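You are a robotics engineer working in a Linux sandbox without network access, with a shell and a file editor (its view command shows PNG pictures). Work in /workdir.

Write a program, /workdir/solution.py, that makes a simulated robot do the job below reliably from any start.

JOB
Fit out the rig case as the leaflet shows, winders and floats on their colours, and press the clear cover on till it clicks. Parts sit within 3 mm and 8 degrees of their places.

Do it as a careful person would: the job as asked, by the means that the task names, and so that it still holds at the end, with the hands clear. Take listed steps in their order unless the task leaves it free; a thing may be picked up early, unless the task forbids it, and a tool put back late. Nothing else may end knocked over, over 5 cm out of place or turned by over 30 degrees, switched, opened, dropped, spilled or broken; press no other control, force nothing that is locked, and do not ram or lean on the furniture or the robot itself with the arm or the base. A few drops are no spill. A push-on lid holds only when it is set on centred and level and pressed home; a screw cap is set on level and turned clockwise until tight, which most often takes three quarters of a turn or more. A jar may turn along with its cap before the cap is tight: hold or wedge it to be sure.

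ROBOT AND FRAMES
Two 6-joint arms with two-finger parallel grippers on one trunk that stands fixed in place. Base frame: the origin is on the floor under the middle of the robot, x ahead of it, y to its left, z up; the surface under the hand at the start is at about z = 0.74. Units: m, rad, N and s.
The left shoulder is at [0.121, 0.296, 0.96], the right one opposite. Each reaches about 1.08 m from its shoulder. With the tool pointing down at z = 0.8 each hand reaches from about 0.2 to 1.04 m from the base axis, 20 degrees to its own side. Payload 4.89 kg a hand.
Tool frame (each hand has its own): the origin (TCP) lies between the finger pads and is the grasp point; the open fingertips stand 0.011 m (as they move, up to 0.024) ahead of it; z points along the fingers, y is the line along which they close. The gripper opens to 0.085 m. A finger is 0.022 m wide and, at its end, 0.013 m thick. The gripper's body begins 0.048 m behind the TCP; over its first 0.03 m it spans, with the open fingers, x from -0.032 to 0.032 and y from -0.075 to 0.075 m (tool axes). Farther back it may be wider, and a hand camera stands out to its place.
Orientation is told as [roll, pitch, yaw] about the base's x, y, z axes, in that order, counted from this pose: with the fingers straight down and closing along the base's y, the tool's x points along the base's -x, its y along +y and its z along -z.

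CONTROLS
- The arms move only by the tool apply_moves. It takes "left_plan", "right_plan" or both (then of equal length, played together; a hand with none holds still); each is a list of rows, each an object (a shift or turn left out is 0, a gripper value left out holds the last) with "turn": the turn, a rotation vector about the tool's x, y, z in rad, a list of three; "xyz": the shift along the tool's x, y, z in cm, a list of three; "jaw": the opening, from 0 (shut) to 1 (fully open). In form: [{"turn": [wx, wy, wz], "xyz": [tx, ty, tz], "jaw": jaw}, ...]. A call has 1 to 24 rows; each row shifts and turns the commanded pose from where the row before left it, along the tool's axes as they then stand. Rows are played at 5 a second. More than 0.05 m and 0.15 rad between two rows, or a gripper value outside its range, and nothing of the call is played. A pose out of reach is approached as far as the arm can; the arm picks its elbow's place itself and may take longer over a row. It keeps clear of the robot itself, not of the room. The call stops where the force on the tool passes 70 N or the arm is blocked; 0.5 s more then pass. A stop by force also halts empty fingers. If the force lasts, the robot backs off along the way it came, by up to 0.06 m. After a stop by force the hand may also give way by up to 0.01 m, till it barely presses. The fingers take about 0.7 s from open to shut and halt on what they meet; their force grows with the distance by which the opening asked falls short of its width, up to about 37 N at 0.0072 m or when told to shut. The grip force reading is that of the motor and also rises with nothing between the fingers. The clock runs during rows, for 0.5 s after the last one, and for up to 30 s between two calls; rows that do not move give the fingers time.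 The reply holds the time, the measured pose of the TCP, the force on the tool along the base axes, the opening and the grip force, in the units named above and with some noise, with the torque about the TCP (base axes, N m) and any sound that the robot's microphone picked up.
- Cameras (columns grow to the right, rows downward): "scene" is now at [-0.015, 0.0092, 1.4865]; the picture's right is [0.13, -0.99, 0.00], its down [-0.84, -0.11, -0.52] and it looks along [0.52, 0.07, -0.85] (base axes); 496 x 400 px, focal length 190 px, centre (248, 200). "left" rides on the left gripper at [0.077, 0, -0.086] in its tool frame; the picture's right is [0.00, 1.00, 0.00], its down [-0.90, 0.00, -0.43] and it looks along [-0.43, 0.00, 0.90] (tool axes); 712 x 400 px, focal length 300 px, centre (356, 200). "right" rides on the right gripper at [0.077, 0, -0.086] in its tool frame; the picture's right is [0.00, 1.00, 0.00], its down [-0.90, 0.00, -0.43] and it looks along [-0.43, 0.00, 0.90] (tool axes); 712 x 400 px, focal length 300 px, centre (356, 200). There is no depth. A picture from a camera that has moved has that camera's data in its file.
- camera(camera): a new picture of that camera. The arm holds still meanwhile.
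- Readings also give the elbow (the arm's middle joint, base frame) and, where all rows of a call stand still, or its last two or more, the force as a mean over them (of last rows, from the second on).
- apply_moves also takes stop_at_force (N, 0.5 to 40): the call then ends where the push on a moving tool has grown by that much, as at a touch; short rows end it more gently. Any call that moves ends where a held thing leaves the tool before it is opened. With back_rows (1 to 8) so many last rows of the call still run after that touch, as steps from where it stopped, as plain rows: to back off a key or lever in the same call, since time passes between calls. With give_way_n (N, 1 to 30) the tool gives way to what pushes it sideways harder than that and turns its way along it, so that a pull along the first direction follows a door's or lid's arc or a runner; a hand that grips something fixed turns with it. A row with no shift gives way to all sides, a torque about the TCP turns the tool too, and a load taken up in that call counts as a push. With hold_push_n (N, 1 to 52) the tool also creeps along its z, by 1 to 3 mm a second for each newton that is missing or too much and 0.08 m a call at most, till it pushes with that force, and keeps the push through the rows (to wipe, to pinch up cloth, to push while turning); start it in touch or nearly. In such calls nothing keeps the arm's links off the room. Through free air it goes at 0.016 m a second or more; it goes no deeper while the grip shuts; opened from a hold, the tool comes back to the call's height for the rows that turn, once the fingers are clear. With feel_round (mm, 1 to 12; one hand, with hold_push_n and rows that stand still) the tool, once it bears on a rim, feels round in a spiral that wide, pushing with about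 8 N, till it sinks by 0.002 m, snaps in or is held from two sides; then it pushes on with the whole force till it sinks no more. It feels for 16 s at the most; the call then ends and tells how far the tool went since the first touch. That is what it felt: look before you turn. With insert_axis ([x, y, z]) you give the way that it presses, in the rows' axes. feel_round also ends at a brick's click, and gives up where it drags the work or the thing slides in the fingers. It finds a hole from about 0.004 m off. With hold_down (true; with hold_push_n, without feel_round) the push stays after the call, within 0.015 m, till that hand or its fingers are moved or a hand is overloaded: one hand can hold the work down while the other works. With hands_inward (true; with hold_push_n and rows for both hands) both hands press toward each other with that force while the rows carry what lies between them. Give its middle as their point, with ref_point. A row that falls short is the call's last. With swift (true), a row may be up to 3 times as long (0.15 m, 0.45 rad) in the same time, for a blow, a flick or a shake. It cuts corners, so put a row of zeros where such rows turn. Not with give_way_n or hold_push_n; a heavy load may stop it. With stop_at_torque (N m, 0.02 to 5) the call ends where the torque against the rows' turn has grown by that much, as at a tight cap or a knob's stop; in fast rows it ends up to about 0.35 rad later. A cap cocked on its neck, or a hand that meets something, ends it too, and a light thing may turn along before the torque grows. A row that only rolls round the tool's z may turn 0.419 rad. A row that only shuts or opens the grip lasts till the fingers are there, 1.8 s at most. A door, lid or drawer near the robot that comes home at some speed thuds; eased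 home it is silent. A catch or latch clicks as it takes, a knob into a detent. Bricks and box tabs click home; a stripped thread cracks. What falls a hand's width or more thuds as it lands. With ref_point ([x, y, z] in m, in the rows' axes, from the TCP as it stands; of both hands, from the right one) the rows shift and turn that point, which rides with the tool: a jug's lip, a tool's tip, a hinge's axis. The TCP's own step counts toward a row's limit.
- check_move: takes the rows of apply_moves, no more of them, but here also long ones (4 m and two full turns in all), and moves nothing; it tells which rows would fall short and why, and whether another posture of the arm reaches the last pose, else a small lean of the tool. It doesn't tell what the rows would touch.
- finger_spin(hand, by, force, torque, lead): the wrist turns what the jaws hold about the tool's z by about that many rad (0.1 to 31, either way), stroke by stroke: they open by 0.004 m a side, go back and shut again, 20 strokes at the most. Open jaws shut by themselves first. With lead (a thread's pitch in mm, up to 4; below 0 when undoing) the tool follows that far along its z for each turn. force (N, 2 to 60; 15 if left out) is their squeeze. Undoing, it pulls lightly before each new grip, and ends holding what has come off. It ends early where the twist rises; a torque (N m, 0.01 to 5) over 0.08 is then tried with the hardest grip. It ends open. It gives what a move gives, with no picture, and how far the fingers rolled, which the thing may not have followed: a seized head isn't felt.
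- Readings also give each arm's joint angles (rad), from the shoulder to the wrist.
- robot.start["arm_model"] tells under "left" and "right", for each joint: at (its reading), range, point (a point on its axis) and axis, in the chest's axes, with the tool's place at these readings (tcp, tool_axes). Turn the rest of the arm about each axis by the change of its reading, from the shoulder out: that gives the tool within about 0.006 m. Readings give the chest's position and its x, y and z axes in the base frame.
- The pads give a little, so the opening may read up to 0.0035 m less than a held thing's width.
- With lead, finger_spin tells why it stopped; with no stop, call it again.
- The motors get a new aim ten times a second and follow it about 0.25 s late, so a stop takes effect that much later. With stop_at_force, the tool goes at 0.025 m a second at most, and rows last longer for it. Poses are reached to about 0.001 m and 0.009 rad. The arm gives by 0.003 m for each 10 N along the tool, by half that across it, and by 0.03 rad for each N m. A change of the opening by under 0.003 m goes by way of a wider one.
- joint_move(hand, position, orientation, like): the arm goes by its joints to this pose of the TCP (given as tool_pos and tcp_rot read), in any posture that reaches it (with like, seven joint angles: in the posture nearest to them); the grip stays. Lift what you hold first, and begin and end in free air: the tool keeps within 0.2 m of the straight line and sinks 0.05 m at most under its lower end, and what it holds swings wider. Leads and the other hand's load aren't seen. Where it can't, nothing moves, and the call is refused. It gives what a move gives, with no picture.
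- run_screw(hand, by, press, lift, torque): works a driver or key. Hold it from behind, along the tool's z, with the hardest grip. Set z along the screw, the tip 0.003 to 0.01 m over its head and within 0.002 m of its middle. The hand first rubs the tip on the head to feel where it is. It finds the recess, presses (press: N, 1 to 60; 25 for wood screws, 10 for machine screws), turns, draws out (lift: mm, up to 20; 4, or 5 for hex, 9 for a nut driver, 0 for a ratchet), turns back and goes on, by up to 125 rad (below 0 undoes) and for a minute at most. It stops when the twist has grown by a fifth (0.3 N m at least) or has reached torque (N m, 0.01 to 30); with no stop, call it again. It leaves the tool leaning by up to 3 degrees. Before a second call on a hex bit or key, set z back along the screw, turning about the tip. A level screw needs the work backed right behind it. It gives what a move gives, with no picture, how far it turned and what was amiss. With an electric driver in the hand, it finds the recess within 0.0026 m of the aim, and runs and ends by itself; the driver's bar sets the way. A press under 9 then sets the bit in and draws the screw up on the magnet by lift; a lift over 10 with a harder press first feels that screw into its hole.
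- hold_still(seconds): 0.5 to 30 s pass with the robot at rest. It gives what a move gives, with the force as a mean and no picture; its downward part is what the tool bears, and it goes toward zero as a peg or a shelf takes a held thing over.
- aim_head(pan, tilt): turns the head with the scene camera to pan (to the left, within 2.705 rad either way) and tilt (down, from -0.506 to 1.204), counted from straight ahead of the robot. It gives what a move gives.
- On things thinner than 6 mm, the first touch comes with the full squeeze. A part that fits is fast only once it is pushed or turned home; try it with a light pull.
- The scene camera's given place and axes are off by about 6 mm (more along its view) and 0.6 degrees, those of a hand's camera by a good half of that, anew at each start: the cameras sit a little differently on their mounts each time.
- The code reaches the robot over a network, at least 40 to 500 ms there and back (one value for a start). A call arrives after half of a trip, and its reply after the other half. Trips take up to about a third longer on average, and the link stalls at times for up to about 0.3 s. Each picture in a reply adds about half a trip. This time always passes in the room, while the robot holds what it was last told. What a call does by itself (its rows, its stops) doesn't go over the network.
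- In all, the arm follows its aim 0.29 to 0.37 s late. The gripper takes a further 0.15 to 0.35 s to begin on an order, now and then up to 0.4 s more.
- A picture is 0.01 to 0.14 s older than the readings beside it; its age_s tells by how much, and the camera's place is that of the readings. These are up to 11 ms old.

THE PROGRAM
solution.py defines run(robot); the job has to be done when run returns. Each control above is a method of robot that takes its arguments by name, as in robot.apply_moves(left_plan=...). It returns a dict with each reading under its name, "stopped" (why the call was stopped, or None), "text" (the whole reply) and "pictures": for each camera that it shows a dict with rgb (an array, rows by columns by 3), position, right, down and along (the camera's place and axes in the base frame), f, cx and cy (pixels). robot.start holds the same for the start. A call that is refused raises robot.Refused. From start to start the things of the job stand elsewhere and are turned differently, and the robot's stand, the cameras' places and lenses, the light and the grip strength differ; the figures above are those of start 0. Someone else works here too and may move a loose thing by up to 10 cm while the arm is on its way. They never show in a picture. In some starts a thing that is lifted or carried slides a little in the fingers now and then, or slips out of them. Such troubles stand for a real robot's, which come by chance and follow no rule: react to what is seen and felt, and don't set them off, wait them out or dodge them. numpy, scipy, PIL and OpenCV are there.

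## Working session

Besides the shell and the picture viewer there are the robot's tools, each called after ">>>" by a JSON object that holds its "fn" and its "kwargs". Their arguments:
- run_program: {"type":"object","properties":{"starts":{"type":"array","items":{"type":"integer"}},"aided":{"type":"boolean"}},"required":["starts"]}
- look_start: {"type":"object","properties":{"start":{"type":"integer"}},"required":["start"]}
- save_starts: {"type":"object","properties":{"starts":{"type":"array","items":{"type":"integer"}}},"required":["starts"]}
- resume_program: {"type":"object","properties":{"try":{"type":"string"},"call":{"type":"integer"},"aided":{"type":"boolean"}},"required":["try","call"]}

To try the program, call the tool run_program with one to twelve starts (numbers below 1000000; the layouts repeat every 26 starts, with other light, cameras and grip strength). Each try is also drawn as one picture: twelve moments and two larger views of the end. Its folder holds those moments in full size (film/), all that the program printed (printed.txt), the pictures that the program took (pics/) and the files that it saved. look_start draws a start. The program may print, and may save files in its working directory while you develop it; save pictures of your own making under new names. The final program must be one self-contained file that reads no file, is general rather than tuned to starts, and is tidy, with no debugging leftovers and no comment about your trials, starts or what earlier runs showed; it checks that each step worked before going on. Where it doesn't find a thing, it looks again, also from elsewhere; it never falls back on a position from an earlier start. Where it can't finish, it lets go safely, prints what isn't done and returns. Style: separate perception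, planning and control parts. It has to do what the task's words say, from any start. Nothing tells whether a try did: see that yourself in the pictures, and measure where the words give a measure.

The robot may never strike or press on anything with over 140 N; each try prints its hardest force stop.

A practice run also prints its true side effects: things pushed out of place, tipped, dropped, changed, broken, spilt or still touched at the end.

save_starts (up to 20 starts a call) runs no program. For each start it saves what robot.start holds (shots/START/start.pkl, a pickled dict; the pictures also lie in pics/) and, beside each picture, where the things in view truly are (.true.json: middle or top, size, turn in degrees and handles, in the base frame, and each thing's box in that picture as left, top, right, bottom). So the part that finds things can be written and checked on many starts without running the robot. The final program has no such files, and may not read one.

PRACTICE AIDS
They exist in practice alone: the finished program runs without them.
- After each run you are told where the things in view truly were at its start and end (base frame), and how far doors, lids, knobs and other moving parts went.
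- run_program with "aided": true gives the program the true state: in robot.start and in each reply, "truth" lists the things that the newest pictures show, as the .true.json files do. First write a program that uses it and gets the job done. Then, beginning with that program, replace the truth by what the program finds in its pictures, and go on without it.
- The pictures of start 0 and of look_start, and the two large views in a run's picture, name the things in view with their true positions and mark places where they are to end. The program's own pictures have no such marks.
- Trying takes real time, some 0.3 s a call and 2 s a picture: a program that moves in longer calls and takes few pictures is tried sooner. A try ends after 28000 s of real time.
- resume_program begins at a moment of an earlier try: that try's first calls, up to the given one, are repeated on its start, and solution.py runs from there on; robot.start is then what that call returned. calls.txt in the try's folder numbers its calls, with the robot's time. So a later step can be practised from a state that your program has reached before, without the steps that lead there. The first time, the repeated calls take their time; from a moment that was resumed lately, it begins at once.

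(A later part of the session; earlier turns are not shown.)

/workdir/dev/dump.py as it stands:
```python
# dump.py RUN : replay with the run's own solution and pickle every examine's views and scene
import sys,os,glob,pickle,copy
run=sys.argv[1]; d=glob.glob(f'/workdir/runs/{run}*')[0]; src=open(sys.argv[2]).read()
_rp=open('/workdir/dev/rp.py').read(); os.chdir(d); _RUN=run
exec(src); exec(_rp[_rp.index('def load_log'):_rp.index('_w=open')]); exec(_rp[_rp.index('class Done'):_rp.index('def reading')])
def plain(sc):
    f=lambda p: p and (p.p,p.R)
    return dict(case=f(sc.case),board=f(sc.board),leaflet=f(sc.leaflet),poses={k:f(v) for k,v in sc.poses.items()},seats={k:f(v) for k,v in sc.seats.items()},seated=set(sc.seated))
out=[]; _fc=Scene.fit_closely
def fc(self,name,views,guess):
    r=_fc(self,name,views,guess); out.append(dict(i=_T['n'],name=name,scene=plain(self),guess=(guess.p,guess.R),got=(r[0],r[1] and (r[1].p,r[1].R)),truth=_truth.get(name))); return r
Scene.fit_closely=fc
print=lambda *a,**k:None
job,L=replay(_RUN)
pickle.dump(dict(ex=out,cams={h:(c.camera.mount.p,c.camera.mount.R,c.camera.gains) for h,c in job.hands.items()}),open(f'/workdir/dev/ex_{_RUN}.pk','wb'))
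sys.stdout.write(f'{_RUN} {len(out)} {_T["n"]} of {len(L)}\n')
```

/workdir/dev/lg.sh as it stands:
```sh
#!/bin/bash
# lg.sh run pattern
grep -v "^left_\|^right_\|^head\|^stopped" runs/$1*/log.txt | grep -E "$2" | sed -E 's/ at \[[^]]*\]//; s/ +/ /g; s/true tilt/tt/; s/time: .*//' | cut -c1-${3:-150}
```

>>> {"fn": "run_program", "kwargs": {"starts": [133,135,136,137,139,140,141,142,143,146,148,150], "aided": true}}

```text
start 133: the program ran to its end; ended at 865 s after 527 calls; force stops 0; side effects: none; picture: runs/022_start133/film.png
truly, at the start (base frame, m): rig case middle [0.394, -0.155, 0.752], turned -85.0 degrees; long divider middle [0.49, 0.195, 0.77], turned -90.0 degrees; short divider middle [0.365, 0.265, 0.77], turned -90.0 degrees; red rig winder middle [0.649, 0.297, 0.766], turned -7.0 degrees; orange rig winder middle [0.318, 0.23, 0.766], turned 169.0 degrees; yellow rig winder middle [0.681, 0.172, 0.766], turned 68.0 degrees; green rig winder middle [0.696, 0.037, 0.766], turned 99.0 degrees; blue rig winder middle [0.708, 0.299, 0.766], turned 131.0 degrees; spare hook tub middle [0.474, 0.035, 0.766], turned -58.0 degrees; medium sinker middle [0.354, 0.099, 0.769], turned -22.0 degrees; large sinker middle [0.46, 0.177, 0.771], turned -156.0 degrees; orange float middle [0.555, 0.105, 0.776], turned 146.0 degrees; white float middle [0.693, 0.227, 0.767], turned -112.0 degrees; clear cover middle [0.627, -0.133, 0.782], turned -87.0 degrees; case leaflet middle [0.848, 0.035, 0.873], turned -88.0 degrees; red beaded hook middle [0.559, -0.462, 0.756], turned -76.0 degrees
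truly, at the end (base frame, m): rig case middle [0.389, -0.152, 0.752], turned -85.0 degrees; long divider middle [0.389, -0.153, 0.766], turned -85.0 degrees; short divider middle [0.356, -0.173, 0.766], turned -175.0 degrees; red rig winder middle [0.416, -0.053, 0.771], turned -85.0 degrees; orange rig winder middle [0.419, -0.087, 0.771], turned 95.0 degrees; yellow rig winder middle [0.422, -0.121, 0.771], turned 95.0 degrees; green rig winder middle [0.425, -0.155, 0.771], turned 95.0 degrees; blue rig winder middle [0.427, -0.189, 0.771], turned 95.0 degrees; spare hook tub middle [0.432, -0.236, 0.762], turned -21.0 degrees; small sinker middle [0.342, -0.063, 0.763], turned -50.0 degrees; medium sinker middle [0.346, -0.1, 0.765], turned -32.0 degrees; large sinker middle [0.35, -0.141, 0.767], turned 170.0 degrees; orange float middle [0.355, -0.205, 0.772], turned 82.0 degrees; white float middle [0.358, -0.248, 0.772], turned -147.0 degrees; clear cover middle [0.389, -0.152, 0.794], turned -85.0 degrees
short divider: it slipped out of the fingers
The rig case is fitted out and closed.

start 135: the program ran to its end; ended at 1118 s after 688 calls; force stops 0; side effects: none; picture: runs/022_start135/film.png
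truly, at the start (base frame, m): rig case middle [0.293, -0.236, 0.752], turned -87.0 degrees; long divider middle [0.39, 0.145, 0.77], turned -90.0 degrees; short divider middle [0.265, 0.215, 0.77], turned -90.0 degrees; red rig winder middle [0.279, 0.274, 0.775], turned -102.0 degrees; orange rig winder middle [0.434, 0.217, 0.775], turned 107.0 degrees; yellow rig winder middle [0.36, 0.337, 0.766], turned -76.0 degrees; green rig winder middle [0.463, -0.012, 0.775], turned 122.0 degrees; blue rig winder middle [0.204, 0.288, 0.766], turned 28.0 degrees; spare hook tub middle [0.22, 0.169, 0.763], turned 93.0 degrees; medium sinker middle [0.268, -0.014, 0.769], turned -61.0 degrees; large sinker middle [0.473, 0.12, 0.771], turned 64.0 degrees; orange float middle [0.544, -0.028, 0.767], turned 133.0 degrees; white float middle [0.335, 0.129, 0.776], turned -109.0 degrees; clear cover middle [0.489, -0.222, 0.782], turned -87.0 degrees; case leaflet middle [0.719, 0.025, 0.873], turned -92.0 degrees; red beaded hook middle [0.459, -0.512, 0.756], turned -76.0 degrees
truly, at the end (base frame, m): rig case middle [0.293, -0.236, 0.752], turned -87.0 degrees; long divider middle [0.293, -0.237, 0.766], turned -87.0 degrees; short divider middle [0.259, -0.256, 0.766], turned 3.0 degrees; red rig winder middle [0.324, -0.138, 0.771], turned -87.0 degrees; orange rig winder middle [0.325, -0.172, 0.771], turned 93.0 degrees; yellow rig winder middle [0.328, -0.206, 0.771], turned -87.0 degrees; green rig winder middle [0.33, -0.24, 0.771], turned 93.0 degrees; blue rig winder middle [0.331, -0.274, 0.771], turned 93.0 degrees; spare hook tub middle [0.335, -0.321, 0.762], turned 128.0 degrees; small sinker middle [0.25, -0.146, 0.763], turned 171.0 degrees; medium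 sinker middle [0.252, -0.183, 0.765], turned -95.0 degrees; large sinker middle [0.254, -0.224, 0.767], turned 22.0 degrees; orange float middle [0.259, -0.289, 0.772], turned 90.0 degrees; white float middle [0.261, -0.331, 0.772], turned -158.0 degrees; clear cover middle [0.293, -0.236, 0.794], turned -87.0 degrees
medium sinker: it slipped out of the fingers
medium sinker: it isn't where it was
medium sinker: the grip had the wrong width
medium sinker: it slipped out of the fingers
The rig case is fitted out and closed.

start 136: the program ran to its end; ended at 810 s after 524 calls; force stops 0; side effects: none; picture: runs/022_start136/film.png
truly, at the start (base frame, m): rig case middle [0.304, -0.284, 0.752], turned -105.0 degrees; long divider middle [0.39, 0.095, 0.77], turned -90.0 degrees; short divider middle [0.265, 0.165, 0.77], turned -90.0 degrees; red rig winder middle [0.267, 0.011, 0.775], turned -118.0 degrees; orange rig winder middle [0.358, -0.046, 0.775], turned 162.0 degrees; yellow rig winder middle [0.587, 0.255, 0.766], turned 103.0 degrees; green rig winder middle [0.564, -0.093, 0.766], turned -87.0 degrees; blue rig winder middle [0.587, 0.019, 0.766], turned -138.0 degrees; spare hook tub middle [0.281, -0.066, 0.766], turned 23.0 degrees; medium sinker middle [0.353, 0.289, 0.76], turned -165.0 degrees; large sinker middle [0.503, -0.029, 0.771], turned -51.0 degrees; orange float middle [0.254, 0.245, 0.776], turned -17.0 degrees; white float middle [0.199, 0.183, 0.767], turned -171.0 degrees; clear cover middle [0.532, -0.283, 0.782], turned -77.0 degrees; case leaflet middle [0.763, -0.102, 0.873], turned -89.0 degrees; case parts board middle [0.37, 0.095, 0.753], turned -90.0 degrees
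truly, at the end (base frame, m): rig case middle [0.302, -0.285, 0.752], turned -106.0 degrees; long divider middle [0.301, -0.285, 0.766], turned -106.0 degrees; short divider middle [0.263, -0.293, 0.766], turned -16.0 degrees; red rig winder middle [0.362, -0.202, 0.771], turned -106.0 degrees; orange rig winder middle [0.354, -0.235, 0.771], turned -106.0 degrees; yellow rig winder middle [0.345, -0.268, 0.771], turned 74.0 degrees; green rig winder middle [0.335, -0.3, 0.771], turned -106.0 degrees; blue rig winder middle [0.326, -0.332, 0.771], turned -106.0 degrees; spare hook tub middle [0.313, -0.378, 0.762], turned 47.0 degrees; small sinker middle [0.455, 0.204, 0.767], turned 34.0 degrees; medium sinker middle [0.28, -0.22, 0.765], turned 132.0 degrees; large sinker middle [0.269, -0.26, 0.767], turned -88.0 degrees; orange float middle [0.251, -0.323, 0.772], turned 71.0 degrees; white float middle [0.241, -0.365, 0.772], turned 159.0 degrees; clear cover middle [0.532, -0.283, 0.782], turned -77.0 degrees
yellow winder: it slipped out of the fingers
small sinker: the fingers can't get at it
small sinker: the fingers can't get at it
small sinker: the fingers can't get at it
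Not in place: small sinker, cover

start 137: the program ran to its end; ended at 782 s after 485 calls; force stops 0; side effects: none; picture: runs/022_start137/film.png
truly, at the start (base frame, m): rig case middle [0.345, -0.235, 0.752], turned -85.0 degrees; long divider middle [0.44, 0.095, 0.77], turned -90.0 degrees; short divider middle [0.315, 0.165, 0.77], turned -90.0 degrees; red rig winder middle [0.498, -0.051, 0.775], turned -85.0 degrees; orange rig winder middle [0.481, 0.149, 0.775], turned -176.0 degrees; yellow rig winder middle [0.654, 0.222, 0.766], turned -64.0 degrees; green rig winder middle [0.533, 0.236, 0.775], turned -63.0 degrees; blue rig winder middle [0.375, 0.129, 0.775], turned -5.0 degrees; spare hook tub middle [0.27, 0.009, 0.763], turned -132.0 degrees; small sinker middle [0.61, 0.031, 0.758], turned 107.0 degrees; large sinker middle [0.615, -0.029, 0.762], turned -11.0 degrees; orange float middle [0.251, 0.113, 0.767], turned 140.0 degrees; white float middle [0.473, 0.248, 0.776], turned -28.0 degrees; clear cover middle [0.58, -0.267, 0.782], turned -107.0 degrees; case parts board middle [0.42, 0.095, 0.753], turned -90.0 degrees; case leaflet middle [0.808, -0.141, 0.873], turned -91.0 degrees
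truly, at the end (base frame, m): rig case middle [0.345, -0.233, 0.752], turned -85.0 degrees; long divider middle [0.345, -0.233, 0.766], turned -85.0 degrees; short divider middle [0.311, -0.254, 0.766], turned -175.0 degrees; red rig winder middle [0.371, -0.133, 0.771], turned -85.0 degrees; orange rig winder middle [0.376, -0.167, 0.771], turned 95.0 degrees; yellow rig winder middle [0.378, -0.201, 0.771], turned -85.0 degrees; green rig winder middle [0.382, -0.234, 0.771], turned -85.0 degrees; blue rig winder middle [0.385, -0.268, 0.771], turned -85.0 degrees; spare hook tub middle [0.389, -0.316, 0.762], turned -113.0 degrees; small sinker middle [0.299, -0.143, 0.763], turned 81.0 degrees; medium sinker middle [0.302, -0.18, 0.765], turned -98.0 degrees; large sinker middle [0.306, -0.221, 0.767], turned -40.0 degrees; orange float middle [0.311, -0.286, 0.772], turned 99.0 degrees; white float middle [0.315, -0.327, 0.772], turned -69.0 degrees; clear cover middle [0.345, -0.233, 0.794], turned -85.0 degrees
The rig case is fitted out and closed.

start 139: the program ran to its end; ended at 1148 s after 669 calls; force stops 0; side effects: none; picture: runs/022_start139/film.png
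truly, at the start (base frame, m): rig case middle [0.348, -0.313, 0.752], turned -99.0 degrees; long divider middle [0.44, 0.095, 0.77], turned -90.0 degrees; short divider middle [0.315, 0.165, 0.77], turned -90.0 degrees; red rig winder middle [0.423, 0.281, 0.766], turned -84.0 degrees; orange rig winder middle [0.602, 0.087, 0.766], turned 75.0 degrees; yellow rig winder middle [0.303, 0.087, 0.775], turned -169.0 degrees; green rig winder middle [0.281, -0.073, 0.775], turned -119.0 degrees; blue rig winder middle [0.617, 0.258, 0.748], turned -167.0 degrees; spare hook tub middle [0.605, -0.021, 0.757], turned -102.0 degrees; medium sinker middle [0.595, 0.028, 0.76], turned -92.0 degrees; large sinker middle [0.617, 0.183, 0.762], turned -62.0 degrees; orange float middle [0.453, 0.24, 0.776], turned -73.0 degrees; white float middle [0.613, -0.105, 0.767], turned 142.0 degrees; clear cover middle [0.55, -0.303, 0.782], turned -95.0 degrees; case parts board middle [0.42, 0.095, 0.753], turned -90.0 degrees; case leaflet middle [0.783, -0.099, 0.873], turned -96.0 degrees
truly, at the end (base frame, m): rig case middle [0.345, -0.315, 0.752], turned -98.0 degrees; long divider middle [0.345, -0.314, 0.766], turned -98.0 degrees; short divider middle [0.307, -0.328, 0.766], turned -8.0 degrees; red rig winder middle [0.395, -0.225, 0.771], turned -98.0 degrees; orange rig winder middle [0.39, -0.258, 0.771], turned 82.0 degrees; yellow rig winder middle [0.385, -0.292, 0.771], turned -98.0 degrees; green rig winder middle [0.38, -0.325, 0.771], turned -98.0 degrees; blue rig winder middle [0.376, -0.359, 0.771], turned 82.0 degrees; spare hook tub middle [0.368, -0.407, 0.762], turned -76.0 degrees; small sinker middle [0.321, -0.217, 0.763], turned 9.0 degrees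; medium sinker middle [0.316, -0.254, 0.765], turned -157.0 degrees; large sinker middle [0.309, -0.295, 0.767], turned -125.0 degrees; orange float middle [0.3, -0.359, 0.772], turned -156.0 degrees; white float middle [0.294, -0.4, 0.772], turned 122.0 degrees; clear cover middle [0.345, -0.315, 0.794], turned -98.0 degrees
yellow winder: it slipped out of the fingers
blue winder: the grip had the wrong width
The rig case is fitted out and closed.

start 140: the program ran to its end; ended at 828 s after 470 calls; force stops 0; side effects: none; picture: runs/022_start140/film.png
truly, at the start (base frame, m): rig case middle [0.41, -0.26, 0.752], turned -96.0 degrees; long divider middle [0.49, 0.095, 0.77], turned -90.0 degrees; short divider middle [0.365, 0.165, 0.77], turned -90.0 degrees; red rig winder middle [0.296, -0.147, 0.766], turned -6.0 degrees; orange rig winder middle [0.429, 0.187, 0.775], turned 98.0 degrees; yellow rig winder middle [0.665, 0.211, 0.766], turned -85.0 degrees; green rig winder middle [0.334, 0.246, 0.775], turned 19.0 degrees; blue rig winder middle [0.317, -0.012, 0.766], turned -12.0 degrees; spare hook tub middle [0.365, 0.025, 0.766], turned -90.0 degrees; small sinker middle [0.434, -0.016, 0.767], turned 73.0 degrees; medium sinker middle [0.354, -0.104, 0.76], turned 5.0 degrees; large sinker middle [0.403, 0.277, 0.762], turned -41.0 degrees; orange float middle [0.357, 0.101, 0.776], turned -41.0 degrees; white float middle [0.307, 0.095, 0.767], turned -121.0 degrees; clear cover middle [0.602, -0.365, 0.782], turned -93.0 degrees; red beaded hook middle [0.559, -0.562, 0.756], turned -76.0 degrees
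truly, at the end (base frame, m): rig case middle [0.409, -0.259, 0.752], turned -95.0 degrees; long divider middle [0.409, -0.259, 0.766], turned -95.0 degrees; short divider middle [0.373, -0.274, 0.766], turned -5.0 degrees; red rig winder middle [0.454, -0.167, 0.771], turned 84.0 degrees; orange rig winder middle [0.452, -0.2, 0.771], turned 85.0 degrees; yellow rig winder middle [0.449, -0.234, 0.771], turned -95.0 degrees; green rig winder middle [0.445, -0.268, 0.771], turned 85.0 degrees; blue rig winder middle [0.441, -0.302, 0.771], turned 85.0 degrees; spare hook tub middle [0.438, -0.35, 0.762], turned -98.0 degrees; small sinker middle [0.38, -0.163, 0.763], turned 50.0 degrees; medium sinker middle [0.377, -0.2, 0.765], turned -16.0 degrees; large sinker middle [0.373, -0.24, 0.767], turned -94.0 degrees; orange float middle [0.367, -0.306, 0.772], turned -104.0 degrees; white float middle [0.363, -0.347, 0.772], turned -137.0 degrees; clear cover middle [0.409, -0.259, 0.794], turned -95.0 degrees
The rig case is fitted out and closed.

start 141: the program ran to its end; ended at 1403 s after 859 calls; force stops 0; side effects: none; picture: runs/022_start141/film.png
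truly, at the start (base frame, m): rig case middle [0.341, -0.322, 0.752], turned -88.0 degrees; long divider middle [0.44, 0.045, 0.77], turned -90.0 degrees; short divider middle [0.315, 0.115, 0.77], turned -90.0 degrees; red rig winder middle [0.601, 0.07, 0.766], turned 170.0 degrees; orange rig winder middle [0.293, 0.035, 0.775], turned -83.0 degrees; yellow rig winder middle [0.638, 0.155, 0.766], turned -95.0 degrees; green rig winder middle [0.255, -0.028, 0.766], turned 47.0 degrees; blue rig winder middle [0.558, 0.072, 0.775], turned -10.0 degrees; spare hook tub middle [0.606, -0.007, 0.757], turned -114.0 degrees; medium sinker middle [0.325, -0.1, 0.769], turned -94.0 degrees; large sinker middle [0.615, -0.136, 0.762], turned 176.0 degrees; orange float middle [0.535, 0.225, 0.767], turned 36.0 degrees; white float middle [0.549, -0.031, 0.776], turned 161.0 degrees; clear cover middle [0.542, -0.321, 0.782], turned -88.0 degrees; case parts board middle [0.42, 0.045, 0.753], turned -90.0 degrees; case leaflet middle [0.762, -0.118, 0.873], turned -94.0 degrees
truly, at the end (base frame, m): rig case middle [0.341, -0.321, 0.752], turned -88.0 degrees; long divider middle [0.341, -0.321, 0.766], turned -88.0 degrees; short divider middle [0.306, -0.34, 0.766], turned 2.0 degrees; red rig winder middle [0.374, -0.223, 0.771], turned -88.0 degrees; orange rig winder middle [0.375, -0.256, 0.771], turned -88.0 degrees; yellow rig winder middle [0.375, -0.291, 0.771], turned -88.0 degrees; green rig winder middle [0.378, -0.325, 0.771], turned -88.0 degrees; blue rig winder middle [0.378, -0.358, 0.771], turned 92.0 degrees; spare hook tub middle [0.381, -0.407, 0.762], turned -140.0 degrees; small sinker middle [0.299, -0.23, 0.763], turned -100.0 degrees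; medium sinker middle [0.3, -0.266, 0.765], turned -44.0 degrees; large sinker middle [0.303, -0.308, 0.767], turned 151.0 degrees; orange float middle [0.305, -0.372, 0.772], turned -33.0 degrees; white float middle [0.306, -0.415, 0.772], turned 106.0 degrees; clear cover middle [0.341, -0.321, 0.794], turned -88.0 degrees
red winder: the fingers touched something on the way down
red winder: the fingers touched something on the way down
red winder: the fingers touched something on the way down
red winder: the fingers touched something on the way down
red winder: the fingers touched something on the way down
red winder: the fingers touched something on the way down
red winder: the fingers touched something on the way down
red winder: the fingers touched something on the way down
red winder: the fingers touched something on the way down
The rig case is fitted out and closed.

start 142: the program ran to its end; ended at 919 s after 527 calls; force stops 0; side effects: none; picture: runs/022_start142/film.png
truly, at the start (base frame, m): rig case middle [0.388, -0.245, 0.752], turned -95.0 degrees; long divider middle [0.489, 0.111, 0.77], turned -88.0 degrees; short divider middle [0.362, 0.176, 0.77], turned -88.0 degrees; red rig winder middle [0.674, 0.002, 0.766], turned 18.0 degrees; orange rig winder middle [0.445, -0.05, 0.775], turned -11.0 degrees; yellow rig winder middle [0.585, 0.271, 0.775], turned -48.0 degrees; green rig winder middle [0.576, -0.039, 0.775], turned -57.0 degrees; blue rig winder middle [0.288, 0.137, 0.748], turned 74.0 degrees; spare hook tub middle [0.366, -0.06, 0.766], turned 0.0 degrees; medium sinker middle [0.692, 0.063, 0.76], turned -148.0 degrees; large sinker middle [0.434, 0.263, 0.771], turned -114.0 degrees; orange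 float middle [0.336, 0.245, 0.776], turned 104.0 degrees; white float middle [0.42, 0.058, 0.776], turned 143.0 degrees; clear cover middle [0.574, -0.237, 0.782], turned -92.0 degrees; case parts board middle [0.469, 0.11, 0.753], turned -88.0 degrees; case leaflet middle [0.85, -0.158, 0.873], turned -86.0 degrees
truly, at the end (base frame, m): rig case middle [0.388, -0.243, 0.752], turned -95.0 degrees; long divider middle [0.388, -0.244, 0.766], turned -95.0 degrees; short divider middle [0.351, -0.258, 0.766], turned -5.0 degrees; red rig winder middle [0.434, -0.15, 0.771], turned 85.0 degrees; orange rig winder middle [0.43, -0.184, 0.771], turned 85.0 degrees; yellow rig winder middle [0.426, -0.218, 0.771], turned -96.0 degrees; green rig winder middle [0.423, -0.252, 0.771], turned -95.0 degrees; blue rig winder middle [0.42, -0.285, 0.771], turned -96.0 degrees; spare hook tub middle [0.415, -0.334, 0.762], turned 2.0 degrees; small sinker middle [0.359, -0.147, 0.763], turned 167.0 degrees; medium sinker middle [0.356, -0.184, 0.765], turned 139.0 degrees; large sinker middle [0.352, -0.224, 0.767], turned -177.0 degrees; orange float middle [0.345, -0.29, 0.772], turned 17.0 degrees; white float middle [0.342, -0.331, 0.772], turned 109.0 degrees; clear cover middle [0.388, -0.243, 0.794], turned -96.0 degrees
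The rig case is fitted out and closed.

start 143: the program ran to its end; ended at 943 s after 519 calls; force stops 0; side effects: none; picture: runs/022_start143/film.png
truly, at the start (base frame, m): rig case middle [0.379, -0.232, 0.752], turned -89.0 degrees; long divider middle [0.479, 0.108, 0.77], turned -92.0 degrees; short divider middle [0.356, 0.182, 0.77], turned -92.0 degrees; red rig winder middle [0.356, 0.27, 0.775], turned -160.0 degrees; orange rig winder middle [0.467, -0.088, 0.754], turned 50.0 degrees; yellow rig winder middle [0.333, -0.049, 0.775], turned -159.0 degrees; green rig winder middle [0.391, 0.036, 0.775], turned -13.0 degrees; blue rig winder middle [0.694, 0.005, 0.766], turned 156.0 degrees; spare hook tub middle [0.58, 0.257, 0.766], turned 110.0 degrees; small sinker middle [0.554, -0.085, 0.758], turned -55.0 degrees; medium sinker middle [0.633, 0.165, 0.76], turned 124.0 degrees; large sinker middle [0.7, 0.225, 0.762], turned 124.0 degrees; orange float middle [0.693, -0.143, 0.767], turned 81.0 degrees; white float middle [0.496, 0.266, 0.776], turned 142.0 degrees; clear cover middle [0.622, -0.332, 0.782], turned 109.0 degrees; red beaded hook middle [0.559, -0.562, 0.756], turned -76.0 degrees
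truly, at the end (base frame, m): rig case middle [0.38, -0.232, 0.752], turned -89.0 degrees; long divider middle [0.38, -0.232, 0.766], turned -89.0 degrees; short divider middle [0.345, -0.25, 0.766], turned -179.0 degrees; red rig winder middle [0.415, -0.134, 0.771], turned -90.0 degrees; orange rig winder middle [0.416, -0.169, 0.771], turned 91.0 degrees; yellow rig winder middle [0.416, -0.203, 0.771], turned -89.0 degrees; green rig winder middle [0.416, -0.237, 0.771], turned -89.0 degrees; blue rig winder middle [0.417, -0.271, 0.771], turned 91.0 degrees; spare hook tub middle [0.417, -0.319, 0.762], turned 77.0 degrees; small sinker middle [0.34, -0.14, 0.763], turned -80.0 degrees; medium sinker middle [0.341, -0.176, 0.765], turned 58.0 degrees; large sinker middle [0.342, -0.217, 0.767], turned 74.0 degrees; orange float middle [0.342, -0.283, 0.772], turned 55.0 degrees; white float middle [0.343, -0.325, 0.772], turned 94.0 degrees; clear cover middle [0.38, -0.232, 0.794], turned 91.0 degrees
The rig case is fitted out and closed.

start 146: the program ran to its end; ended at 824 s after 565 calls; force stops 0; side effects: none; picture: runs/022_start146/film.png
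truly, at the start (base frame, m): rig case middle [0.287, -0.142, 0.752], turned -92.0 degrees; long divider middle [0.39, 0.195, 0.77], turned -90.0 degrees; short divider middle [0.265, 0.265, 0.77], turned -90.0 degrees; red rig winder middle [0.575, 0.214, 0.766], turned -75.0 degrees; orange rig winder middle [0.563, 0.095, 0.766], turned -67.0 degrees; yellow rig winder middle [0.506, 0.347, 0.775], turned -179.0 degrees; green rig winder middle [0.615, 0.311, 0.766], turned 171.0 degrees; blue rig winder middle [0.418, 0.291, 0.775], turned -176.0 degrees; spare hook tub middle [0.234, 0.335, 0.766], turned 10.0 degrees; large sinker middle [0.217, 0.206, 0.762], turned -98.0 degrees; orange float middle [0.409, 0.36, 0.776], turned -47.0 degrees; white float middle [0.317, 0.232, 0.776], turned -7.0 degrees; clear cover middle [0.491, -0.153, 0.782], turned -77.0 degrees; case leaflet middle [0.729, -0.092, 0.873], turned -89.0 degrees; case parts board middle [0.37, 0.195, 0.753], turned -90.0 degrees
truly, at the end (base frame, m): rig case middle [0.286, -0.142, 0.752], turned -92.0 degrees; long divider middle [0.286, -0.143, 0.766], turned -92.0 degrees; short divider middle [0.25, -0.159, 0.766], turned 178.0 degrees; red rig winder middle [0.326, -0.047, 0.771], turned -92.0 degrees; orange rig winder middle [0.325, -0.081, 0.771], turned -92.0 degrees; yellow rig winder middle [0.324, -0.115, 0.771], turned -92.0 degrees; green rig winder middle [0.322, -0.149, 0.771], turned 88.0 degrees; blue rig winder middle [0.321, -0.183, 0.771], turned 88.0 degrees; spare hook tub middle [0.318, -0.232, 0.762], turned 31.0 degrees; small sinker middle [0.252, -0.048, 0.763], turned -37.0 degrees; medium sinker middle [0.251, -0.085, 0.765], turned 94.0 degrees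; large sinker middle [0.249, -0.126, 0.767], turned -45.0 degrees; orange float middle [0.247, -0.19, 0.772], turned -145.0 degrees; white float middle [0.245, -0.232, 0.772], turned -53.0 degrees; clear cover middle [0.286, -0.142, 0.794], turned -92.0 degrees
The rig case is fitted out and closed.

start 148: the program ran to its end; ended at 954 s after 539 calls; force stops 0; side effects: none; picture: runs/022_start148/film.png
truly, at the start (base frame, m): rig case middle [0.481, -0.279, 0.752], turned -92.0 degrees; long divider middle [0.59, 0.095, 0.77], turned -90.0 degrees; short divider middle [0.465, 0.165, 0.77], turned -90.0 degrees; red rig winder middle [0.466, 0.257, 0.775], turned -11.0 degrees; orange rig winder middle [0.777, 0.228, 0.766], turned -74.0 degrees; yellow rig winder middle [0.51, -0.045, 0.775], turned 168.0 degrees; green rig winder middle [0.514, 0.244, 0.775], turned 159.0 degrees; blue rig winder middle [0.663, -0.084, 0.766], turned -91.0 degrees; spare hook tub middle [0.408, 0.162, 0.757], turned 65.0 degrees; small sinker middle [0.566, 0.074, 0.767], turned 14.0 degrees; medium sinker middle [0.563, -0.1, 0.749], turned -4.0 degrees; large sinker middle [0.6, 0.245, 0.771], turned 41.0 degrees; orange float middle [0.631, 0.1, 0.776], turned 30.0 degrees; white float middle [0.428, -0.106, 0.767], turned -28.0 degrees; clear cover middle [0.679, -0.244, 0.782], turned -79.0 degrees; case parts board middle [0.57, 0.095, 0.753], turned -90.0 degrees
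truly, at the end (base frame, m): rig case middle [0.482, -0.276, 0.752], turned -92.0 degrees; long divider middle [0.482, -0.276, 0.766], turned -92.0 degrees; short divider middle [0.447, -0.293, 0.766], turned 178.0 degrees; red rig winder middle [0.52, -0.18, 0.771], turned -92.0 degrees; orange rig winder middle [0.52, -0.214, 0.771], turned -92.0 degrees; yellow rig winder middle [0.519, -0.248, 0.771], turned -92.0 degrees; green rig winder middle [0.518, -0.282, 0.771], turned 88.0 degrees; blue rig winder middle [0.516, -0.315, 0.771], turned -92.0 degrees; spare hook tub middle [0.515, -0.363, 0.762], turned 19.0 degrees; small sinker middle [0.447, -0.181, 0.763], turned 2.0 degrees; medium sinker middle [0.446, -0.219, 0.765], turned -11.0 degrees; large sinker middle [0.444, -0.26, 0.767], turned 48.0 degrees; orange float middle [0.442, -0.325, 0.772], turned -92.0 degrees; white float middle [0.441, -0.367, 0.772], turned -91.0 degrees; clear cover middle [0.482, -0.276, 0.794], turned -92.0 degrees
The rig case is fitted out and closed.

start 150: the program ran to its end; ended at 1017 s after 699 calls; force stops 0; side effects: none; picture: runs/022_start150/film.png
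truly, at the start (base frame, m): rig case middle [0.431, -0.17, 0.752], turned 79.0 degrees; long divider middle [0.54, 0.195, 0.77], turned -90.0 degrees; short divider middle [0.415, 0.265, 0.77], turned -90.0 degrees; red rig winder middle [0.733, 0.128, 0.766], turned 92.0 degrees; orange rig winder middle [0.731, 0.071, 0.766], turned 43.0 degrees; yellow rig winder middle [0.455, 0.289, 0.775], turned -48.0 degrees; green rig winder middle [0.527, 0.384, 0.766], turned -130.0 degrees; blue rig winder middle [0.722, 0.192, 0.766], turned -77.0 degrees; spare hook tub middle [0.444, 0.193, 0.766], turned -112.0 degrees; small sinker middle [0.564, 0.07, 0.767], turned -169.0 degrees; medium sinker middle [0.436, 0.392, 0.76], turned 51.0 degrees; large sinker middle [0.396, 0.038, 0.771], turned 59.0 degrees; orange float middle [0.734, 0.3, 0.767], turned -120.0 degrees; white float middle [0.584, 0.161, 0.776], turned -165.0 degrees; clear cover middle [0.651, -0.148, 0.782], turned -96.0 degrees; case parts board middle [0.52, 0.195, 0.753], turned -90.0 degrees
truly, at the end (base frame, m): rig case middle [0.431, -0.175, 0.752], turned 78.0 degrees; long divider middle [0.431, -0.175, 0.766], turned -102.0 degrees; short divider middle [0.468, -0.164, 0.766], turned -12.0 degrees; red rig winder middle [0.375, -0.261, 0.771], turned 78.0 degrees; orange rig winder middle [0.382, -0.228, 0.771], turned 78.0 degrees; yellow rig winder middle [0.389, -0.195, 0.771], turned -102.0 degrees; green rig winder middle [0.396, -0.163, 0.771], turned -102.0 degrees; blue rig winder middle [0.404, -0.129, 0.771], turned -102.0 degrees; spare hook tub middle [0.414, -0.082, 0.762], turned -146.0 degrees; small sinker middle [0.449, -0.274, 0.763], turned 173.0 degrees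; medium sinker middle [0.456, -0.238, 0.765], turned -24.0 degrees; large sinker middle [0.464, -0.197, 0.767], turned 28.0 degrees; orange float middle [0.479, -0.134, 0.772], turned 165.0 degrees; white float middle [0.487, -0.093, 0.772], turned 155.0 degrees; clear cover middle [0.431, -0.175, 0.794], turned -102.0 degrees
green winder: it doesn't go into its place
The rig case is fitted out and closed.
```

```bash
cd /workdir; (python3 dev/dump.py 022_start136 dev/sol_022.py; python3 dev/dump.py 022_start135 dev/sol_022.py) > /tmp/d1.txt 2>&1 &
cd /workdir; (python3 dev/dump.py 022_start141 dev/sol_022.py; python3 dev/dump.py 022_start139 dev/sol_022.py) > /tmp/d2.txt 2>&1 &
cd /workdir; dev/lg.sh 022_start136 "small sinker" 150 | head -14; echo; grep -E "red winder|touched|blue winder|board moved|moving" runs/022_start141/log.txt | cut -c1-150 | head -60
```

```text
 [73] survey small sinker 0.00 tilt 0.0 yaw 2.7 | err [-0.3 0. 0. ] tt 0 yaw 34.0
 [353] examine small sinker 0.71 tilt 0.0 yaw -4.3 | err [-0.3 -0. 0. ] tt 0 yaw 34.0
small sinker: the fingers can't get at it
 [359] rival small sinker 0.52 tilt 8.8 yaw -47.1 | err [-101.2 85.7 -5.5] tt 0 yaw 34.0
 [388] rival small sinker 0.37 tilt 0.0 yaw -3.7 | err [ 54.1 -233.4 0. ] tt 0 yaw 34.0
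 [496] examine small sinker 0.70 tilt 0.0 yaw -21.5 | err [-0.4 -0.3 0. ] tt 0 yaw 34.0
small sinker: the fingers can't get at it
 [512] examine small sinker 0.71 tilt 0.0 yaw -6.7 | err [-0.1 -0.2 0. ] tt 0 yaw 34.0
small sinker: the fingers can't get at it
Not in place: small sinker, cover

  [67] survey blue winder 0.00 at [557.7  73.  777.5] tilt 89.7 yaw 81.4 | err [-0.3  1.   2.5] true tilt 0 yaw -10.0
  [67] survey red winder 0.00 at [600.9  70.1 764.9] tilt 89.9 yaw 79.1 | err [-0.1  0.1 -1.1] true tilt 0 yaw 170.0
  [129] examine red winder 0.50 at [636.4  65.3 765.2] tilt 91.1 yaw -94.2 | err [-1.6  0.3 17.2] true tilt 90 yaw -179.0
  [138] sighted red winder 0.74 at [637.6  65.5 749.4] tilt 2.6 yaw -0.2 | err [-0.4  0.5  1.4] true tilt 90 yaw -179.0
  [144] examine red winder 0.73 at [637.8  65.  748.3] tilt 1.4 yaw 1.4 | err [-0.2  0.   0.3] true tilt 90 yaw -179.0
  [152] confirm red winder 0.48 at [637.5  65.4 748.7] tilt 0.8 yaw 0.1 | err [-0.5  0.4  0.7] true tilt 90 yaw -179.0
  [158] gripped red winder 0.00 at [637.2  64.  748.3] tilt 1.4 yaw -28.6 | err [0.2 0.  0.3] true tilt 90 yaw 167.0
  [170] examine red winder 0.92 at [ 510.7 -224.1  749. ] tilt 1.0 yaw -0.6 | err [-0.3 -0.1  1. ] true tilt 90 yaw -73.0
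  [176] confirm red winder 0.76 at [ 511.8 -224.   749.5] tilt 3.3 yaw 0.6 | err [0.8 0.  1.5] true tilt 90 yaw -73.0
   touched [ 0.22  0.88 49.73]
red winder: the fingers touched something on the way down
  [193] examine red winder 0.96 at [ 510.8 -224.2  748.4] tilt 0.4 yaw 2.3 | err [-0.2 -0.2  0.4] true tilt 90 yaw -73.0
  [199] confirm red winder 0.74 at [ 510.8 -224.6  749. ] tilt 6.5 yaw 2.2 | err [-0.2 -0.6  1. ] true tilt 90 yaw -73.0
   touched [-0.17  0.73 49.92]
red winder: the fingers touched something on the way down
  [216] examine red winder 0.95 at [ 511.1 -224.3  748.7] tilt 0.9 yaw 3.5 | err [ 0.1 -0.3  0.7] true tilt 90 yaw -73.0
  [222] confirm red winder 0.75 at [ 510.7 -224.   748.4] tilt 0.8 yaw 3.9 | err [-0.3 -0.   0.4] true tilt 90 yaw -73.0
   touched [ 0.05  1.72 42.05]
red winder: the fingers touched something on the way down
  [239] examine red winder 0.96 at [ 511.  -224.2  748.2] tilt 3.1 yaw -2.6 | err [ 0.  -0.2  0.2] true tilt 90 yaw -73.0
  [245] confirm red winder 0.77 at [ 510.8 -224.8  748.8] tilt 4.0 yaw -2.7 | err [-0.2 -0.8  0.8] true tilt 90 yaw -73.0
   touched [ 1.53  0.27 37.82]
red winder: the fingers touched something on the way down
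  [262] examine red winder 0.96 at [ 511.2 -224.2  748. ] tilt 0.0 yaw -0.6 | err [ 0.2 -0.2  0. ] true tilt 90 yaw -73.0
  [268] confirm red winder 0.72 at [ 511.1 -225.1  748.9] tilt 5.1 yaw -0.9 | err [ 0.1 -1.1  0.9] true tilt 90 yaw -73.0
   touched [ 0.83  0.83 30.74]
red winder: the fingers touched something on the way down
  [285] examine red winder 0.96 at [ 511.1 -224.2  748. ] tilt 0.0 yaw 1.1 | err [ 0.1 -0.2  0. ] true tilt 90 yaw -73.0
  [291] confirm red winder 0.73 at [ 511.4 -223.9  748.5] tilt 2.0 yaw 1.8 | err [0.4 0.1 0.5] true tilt 90 yaw -73.0
   touched [ 0.55  1.55 47.14]
red winder: the fingers touched something on the way down
  [308] examine red winder 0.96 at [ 510.8 -224.3  748.7] tilt 1.5 yaw 0.7 | err [-0.2 -0.3  0.7] true tilt 90 yaw -73.0
  [314] confirm red winder 0.77 at [ 510.8 -224.3  748.2] tilt 3.3 yaw -0.7 | err [-0.2 -0.3  0.2] true tilt 90 yaw -73.0
   touched [-0.2  -0.37 25.29]
red winder: the fingers touched something on the way down
  [332] examine red winder 0.96 at [ 511.1 -224.2  748. ] tilt 0.0 yaw 1.6 | err [ 0.1 -0.2  0. ] true tilt 90 yaw -73.0
  [338] confirm red winder 0.73 at [ 511.5 -223.9  749.4] tilt 3.0 yaw 5.2 | err [0.5 0.1 1.4] true tilt 90 yaw -73.0
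   touched [ 0.65  0.49 36.64]
red winder: the fingers touched something on the way down
  [355] examine red winder 0.96 at [ 510.8 -224.2  748.7] tilt 0.9 yaw 2.5 | err [-0.2 -0.2  0.7] true tilt 90 yaw -73.0
  [361] confirm red winder 0.73 at [ 510.8 -224.9  748.7] tilt 3.2 yaw 3.3 | err [-0.2 -0.9  0.7] true tilt 90 yaw -73.0
   touched [ 0.21  0.03 25.47]
red winder: the fingers touched something on the way down
  [463] examine blue winder 0.88 at [587.   72.9 748. ] tilt 0.0 yaw 0.5 | err [-0.  -0.1 -0. ] true tilt 90 yaw 56.0
  [469] confirm blue winder 0.58 at [586.7  72.8 748.3] tilt 0.6 yaw 1.5 | err [-0.3 -0.2  0.3] true tilt 90 yaw 56.0
  [474] gripped blue winder 0.00 at [587.  72. 748.] tilt 0.0 yaw 0.5 | err [-0.  0. -0.] true tilt 90 yaw -65.0
  [487] examine blue winder 0.95 at [ 461.1 -172.5  766.5] tilt 89.8 yaw -85.5 | err [0.1 0.5 0.5] true tilt 180 yaw -180.0
  [493] confirm blue winder 0.75 at [ 460.9 -172.1  766.2] tilt 90.5 yaw -93.4 | err [-0.1  0.9  0.2] true tilt 180 yaw -180.0
  [496] gripped blue winder 0.00 at [ 460.5 -172.5  766.5] tilt 90.2 yaw 0.0 | err [-0.5  0.5  0.5] true tilt 180 yaw 180.0
  [499] held blue winder 0.00 at [ 375.8 -357.1  857.6] tilt 90.1 yaw -154.6 | err [-0.2 -0.1  0.6] true tilt 180 yaw 93.0
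  [501] held blue winder 0.00 at [ 379.2 -357.8  792.8] tilt 90.2 yaw -48.2 | err [0.2 0.2 0.8] true tilt 180 yaw 93.0
  [509] seated? blue winder 0.70 at [ 379.3 -358.1  771. ] tilt 90.0 yaw 83.6 | err [ 0.3 -0.1  0. ] true tilt 180 yaw 92.0
  [725] seated? blue winder 0.78 at [ 377.7 -357.8  771. ] tilt 90.0 yaw 104.7 | err [-0.3 -0.8 -0. ] true tilt 180 yaw 92.0
  [731] examine red winder 0.96 at [ 510.8 -224.1  748.3] tilt 1.3 yaw -1.3 | err [-0.2 -0.1  0.3] true tilt 90 yaw -73.0
  [737] confirm red winder 0.75 at [ 511.1 -224.3  748. ] tilt 0.9 yaw -1.8 | err [ 0.1 -0.3  0. ] true tilt 90 yaw -73.0
  [742] gripped red winder 0.00 at [ 510.7 -224.1  748.3] tilt 1.3 yaw -46.3 | err [-0.3 -0.1  0.3] true tilt 90 yaw 54.0
  [755] examine red winder 0.93 at [ 470.6 -223.9  765.4] tilt 90.0 yaw -67.2 | err [ 0.6  0.1 -0.6] true tilt 48 yaw -157.0
  [761] confirm red winder 0.74 at [ 469.6 -222.6  769.1] tilt 90.1 yaw 113.3 | err [-0.4  1.4  3.1] true tilt 48 yaw -157.0
  [767] gripped red winder 0.00 at [ 470.4 -224.   765.4] tilt 90.0 yaw -157.0 | err [ 0.4  0.  -0.6] true tilt 48 yaw -157.0
  [770] held red winder 0.00 at [ 370.7 -222.2  859.4] tilt 90.0 yaw 178.5 | err [-0.3 -0.2 -0.6] true tilt 48 yaw -88.0
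```

```bash
cd /workdir && dev/lg.sh 022_start135 "medium sinker|width" 150 | sed -n '/examine medium/,/seated? medium/p'; echo; dev/lg.sh 022_start139 "blue winder|width|plan|set down" 150 | sed -n '/examine blue/,/seated? blue/p'; echo;  dev/lg.sh 022_start150 "." 130 | sed -n '/examine green/,/seated? green/p' | cut -c1-120
```

```text
 [343] examine medium sinker 0.79 tilt 0.0 yaw -17.4 | err [-0.2 -0.1 -0. ] tt 0 yaw -61.0
 [349] confirm medium sinker 0.54 tilt 0.0 yaw -21.5 | err [ 0.3 -0.7 -0. ] tt 0 yaw -61.0
 width 0.0178 0.018000000000000002 35.0
 [353] gripped medium sinker 0.00 tilt 0.0 yaw -47.4 | err [-0.2 -0.2 0. ] tt 0 yaw -61.0
 [356] lost medium sinker 0.00 tilt 179.5 yaw 95.0 | err [ -5.1 -79.1 124.6] tt 90 yaw -10.0
medium sinker: it slipped out of the fingers
 [363] examine medium sinker 0.48 tilt 15.5 yaw -174.6 | err [ -6.1 -90. 18.1] tt 90 yaw -10.0
 [370] confirm medium sinker 0.23 tilt 15.5 yaw -170.6 | err [ -6.2 -89.9 18.1] tt 90 yaw -10.0
medium sinker: it isn't where it was
 [376] examine medium sinker 0.48 tilt 25.6 yaw 162.4 | err [-10.5 -84.8 25. ] tt 90 yaw -10.0
 [382] confirm medium sinker 0.27 tilt 25.6 yaw 164.7 | err [ -9.1 -87.3 25. ] tt 90 yaw -10.0
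 width 0.0001 0.018000000000000002 28.3
medium sinker: the grip had the wrong width
 [393] examine medium sinker none
 [402] sighted medium sinker 0.70 tilt 90.0 yaw -77.0 | err [ 0.6 0.5 -0. ] tt 90 yaw -10.0
 [408] examine medium sinker 0.65 tilt 90.0 yaw -73.7 | err [ 0.8 0.2 -0. ] tt 90 yaw -10.0
 [414] confirm medium sinker 0.54 tilt 90.0 yaw -40.1 | err [ 0.6 -0.6 -0. ] tt 90 yaw -10.0
 width 0.0176 0.018000000000000002 34.6
 [417] gripped medium sinker 0.00 tilt 90.0 yaw -99.3 | err [ 0.1 -0. -0. ] tt 90 yaw -9.0
 [430] examine medium sinker 0.81 tilt 90.0 yaw 75.0 | err [-0.1 -0.5 -0. ] tt 90 yaw 30.0
 [451] confirm medium sinker 0.65 tilt 90.0 yaw -34.5 | err [-0.1 -1.3 -0. ] tt 90 yaw 30.0
 width 0.0175 0.018000000000000002 34.9
 [454] gripped medium sinker 0.00 tilt 90.0 yaw 120.9 | err [-0.4 -0.7 0. ] tt 90 yaw 30.0
 [467] examine medium sinker 0.67 tilt 0.0 yaw 33.9 | err [ 0.2 -0. -0. ] tt 0 yaw -19.0
 [473] confirm medium sinker 0.61 tilt 0.0 yaw 27.0 | err [ 0.1 -0.2 -0. ] tt 0 yaw -19.0
 width 0.0176 0.018000000000000002 35.2
 [476] gripped medium sinker 0.00 tilt 0.0 yaw -56.1 | err [ 0. -0.2 -0. ] tt 0 yaw -19.0
 [477] lost medium sinker 0.00 tilt 179.8 yaw 124.0 | err [-17.9 25.6 121.2] tt 90 yaw 56.0
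medium sinker: it slipped out of the fingers
 [484] examine medium sinker 0.61 tilt 90.0 yaw 142.7 | err [0. 0.2 0. ] tt 90 yaw 56.0
 [490] confirm medium sinker 0.44 tilt 90.0 yaw 142.8 | err [ 0.4 -0.9 0. ] tt 90 yaw 56.0
 width 0.0175 0.018000000000000002 34.6
 [493] gripped medium sinker 0.00 tilt 90.0 yaw 146.1 | err [0. 0.2 0. ] tt 90 yaw 57.0
 [506] examine medium sinker 0.81 tilt 89.9 yaw -122.0 | err [ 0.6 -0.2 -0.2] tt 90 yaw 30.0
 [527] confirm medium sinker 0.64 tilt 89.9 yaw -122.7 | err [ 0.5 -0.9 -0.2] tt 90 yaw 30.0
 width 0.018 0.018000000000000002 34.3
 [530] gripped medium sinker 0.00 tilt 89.9 yaw -58.8 | err [-0.1 0. -0.2] tt 90 yaw 30.0
 [543] examine medium sinker 0.81 tilt 0.2 yaw -164.1 | err [ 0.5 0.3 -0.1] tt 0 yaw -63.0
 [549] confirm medium sinker 0.61 tilt 0.2 yaw -174.9 | err [ 0.4 0.4 -0.1] tt 0 yaw -63.0
 width 0.018 0.018000000000000002 34.8
 [552] gripped medium sinker 0.00 tilt 0.2 yaw -59.1 | err [-0.2 -0.5 -0.1] tt 1 yaw -63.0
 [555] held medium sinker 0.00 tilt 0.1 yaw -86.7 | err [-0.2 0. -0.2] tt 0 yaw -91.0
 [557] held medium sinker 0.00 tilt 0.1 yaw -86.7 | err [-0.3 0. 0. ] tt 1 yaw -91.0
 [567] seated? medium sinker 0.36 tilt 0.0 yaw -83.1 | err [ 0. 0. -0.] tt 0 yaw -95.0

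 [311] examine blue winder 0.95 tilt 0.0 yaw 0.3 | err [-0.6 -0.4 0. ] tt 90 yaw -167.0
 plan left 9.9 2.0 refused 0
 [317] confirm blue winder 0.72 tilt 3.2 yaw 1.1 | err [-0.5 -0.7 0.4] tt 90 yaw -167.0
 width 0.0002 0.052000000000000005 28.4
blue winder: the grip had the wrong width
 [328] examine blue winder 0.93 tilt 2.5 yaw 1.1 | err [-0.3 -0.5 -0.2] tt 90 yaw -20.0
 plan left 9.8 2.0 refused 0
 [334] confirm blue winder 0.76 tilt 3.3 yaw 1.1 | err [-0.4 -0.6 0.5] tt 90 yaw -20.0
 width 0.0516 0.052000000000000005 35.3
 [337] gripped blue winder 0.00 tilt 2.5 yaw -163.8 | err [-0.2 0.1 -0.2] tt 90 yaw -58.0
 set down False [-1.23 0.37 0.16]
 [350] examine blue winder 0.94 tilt 89.9 yaw -139.0 | err [-0.4 -0. 0.4] tt 1 yaw 134.0
 plan left 9.6 0 refused 0
 [356] confirm blue winder 0.74 tilt 90.2 yaw -133.2 | err [ 0.4 0.1 -0.9] tt 1 yaw 134.0
 width 0.0161 0.016 34.9
 [360] gripped blue winder 0.00 tilt 89.9 yaw 44.6 | err [-0.5 0.1 0.4] tt 1 yaw 134.0
 [363] held blue winder 0.00 tilt 90.0 yaw -7.7 | err [-0.7 -0.3 0.2] tt 1 yaw 82.0
 [365] held blue winder 0.00 tilt 90.0 yaw -7.7 | err [-0.8 -0.4 0.4] tt 1 yaw 82.0
 [373] seated? blue winder 0.61 tilt 90.0 yaw -98.2 | err [-0.8 0. 0. ] tt 1 yaw 82.0

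 [280] examine green winder 0.93 tilt 89.6 yaw -36.4 | err [0.3 0.4 0.1] tt 0 yaw -130.0
 plan left 7.6 0 refused 0
 [286] confirm green winder 0.72 tilt 89.0 yaw 127.0 | err [ 0. 0.7 -0.2] tt 0 yaw -130.0
 width 0.0161 0.016 31.4
 [290] gripped green winder 0.00 tilt 89.6 yaw 50.1 | err [ 0.4 -0.5 0.1] tt 0 yaw -130.0
 [293] held green winder 0.00 tilt 90.0 yaw 136.1 | err [ 0.2 0.9 17.1] tt 2 yaw -102.0
 [294] case case 0.95 tilt 0.0 yaw 77.9 | err [ -0.5 -0. -12. ] tt 0 yaw 78.0
 [296] held green winder 0.00 tilt 90.0 yaw 136.1 | err [ 0.7 1.1 17.1] tt 2 yaw -102.0
 [297] case case 0.87 tilt 0.0 yaw 77.9 | err [ -0.2 -0.4 -12. ] tt 0 yaw 78.0
 thread False [0. 0. 0.] [ 0.35 0.24 17.47] [0.3 0.7 0.6]
 thread False [0.25 1.17 0. ] [-0.1 0.07 17.47] [-1.3 -0.3 0.8]
 thread False [-1.17 0.25 0. ] [ 0.73 -0.21 17.57] [0.3 0. 1.3]
 thread False [-0.25 -1.17 0. ] [ 0.01 -0.29 17.67] [-0.4 0.5 0.4]
 thread False [ 1.17 -0.25 0. ] [-0.72 0.29 17.57] [-0.1 -0.4 0.7]
 thread False [-1.25 1.93 0. ] [ 0.9 0.71 17.47] [ 0.3 -0.2 0.8]
 thread False [ 1.25 -1.93 0. ] [-1.19 0.37 17.37] [ 0.1 -0.4 1.2]
 thread False [-1.93 -1.25 0. ] [-0.01 -0.31 17.37] [0.4 0.4 0.2]
 thread False [1.93 1.25 0. ] [-0.58 0.29 17.37] [-0.3 0.2 1.3]
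 thread False [0.48 2.25 0. ] [-0.23 0.19 17.47] [0.4 1.4 0.8]
 thread False [-0.48 -2.25 0. ] [-0.66 -0.21 17.57] [0.1 0. 0.3]
 thread False [-2.25 0.48 0. ] [ 0.1 0.26 18.07] [ 0.2 -0.4 -0.3]
 thread False [ 2.25 -0.48 0. ] [-0.29 -0.08 20.67] [ 0.2 0.9 -0.3]
 thread False [0. 0. 0.] [-0.22 0.19 17.4 ] [ 0.2 -0.9 0.5]
 thread False [1.2 0. 0. ] [-0.02 -0.51 17.3 ] [0.3 0.2 0.2]
 thread False [0. 1.2 0. ] [-1.02 0.19 17.4 ] [-0.4 0.2 1.7]
 thread False [-1.2 0. 0. ] [ 0.08 0.29 17.5 ] [0.7 0.2 0.5]
 thread False [-0. -1.2 0. ] [ 0.28 -0.01 17.6 ] [ 0.2 1.6 -0.6]
 thread False [1.63 1.63 0. ] [-0.75 -0.64 17.3 ] [-0.1 0.4 0.2]
 thread False [-1.63 -1.63 0. ] [ 1.1 0.22 17.3 ] [0.6 1. 0.4]
 thread False [-1.63 1.63 0. ] [ 0.2 0.16 17.4 ] [ 0.1 -0.6 0.2]
 thread False [ 1.63 -1.63 0. ] [ 0.95 0.72 17.5 ] [-0.1 -0.9 0.6]
 thread False [2.3 0. 0. ] [ 0.28 -0.51 17.5 ] [0.5 0.6 0.2]
 thread False [-2.3 0. 0. ] [ 0.18 0.19 17.4 ] [-0.3 0.7 1. ]
 thread False [0. 2.3 0. ] [-0.22 0.69 17.5 ] [0.4 0.5 0. ]
 thread False [-0. -2.3 0. ] [ 0.28 0.79 17.5 ] [0.1 2.6 0.1]
green winder: it doesn't go into its place
 [424] examine green winder 0.92 tilt 89.8 yaw 139.9 | err [ 0.3 0.7 -0.4] tt 0 yaw -128.0
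 plan left 7.6 0 refused 0
 [430] confirm green winder 0.72 tilt 89.5 yaw -3.0 | err [0.1 0.7 0.6] tt 0 yaw -128.0
 width 0.0159 0.016 31.3
 [433] gripped green winder 0.00 tilt 89.8 yaw 52.7 | err [ 0.6 0. -0.4] tt 0 yaw -128.0
 [436] held green winder 0.00 tilt 89.9 yaw 15.3 | err [-0.3 0.5 0. ] tt 0 yaw -103.0
 [437] case case 0.96 tilt 0.0 yaw 77.8 | err [ -0.1 -0.1 -12. ] tt 0 yaw 78.0
 [439] held green winder 0.00 tilt 89.9 yaw 15.3 | err [-0.6 0.1 -0.4] tt 0 yaw -103.0
 [440] case case 0.92 tilt 0.0 yaw 77.7 | err [ -0.3 -0.1 -12. ] tt 0 yaw 78.0
 thread False [0. 0. 0.] [ 0.08 -0.79 -0.45] [ 0.6 0.1 -0.4]
 [447] case case 0.96 tilt 0.0 yaw 77.9 | err [ -0.3 0.2 -12. ] tt 0 yaw 78.0
 [447] seated? green winder 0.70 tilt 90.0 yaw -103.4 | err [0.1 0.1 0. ] tt 0 yaw -102.0
```

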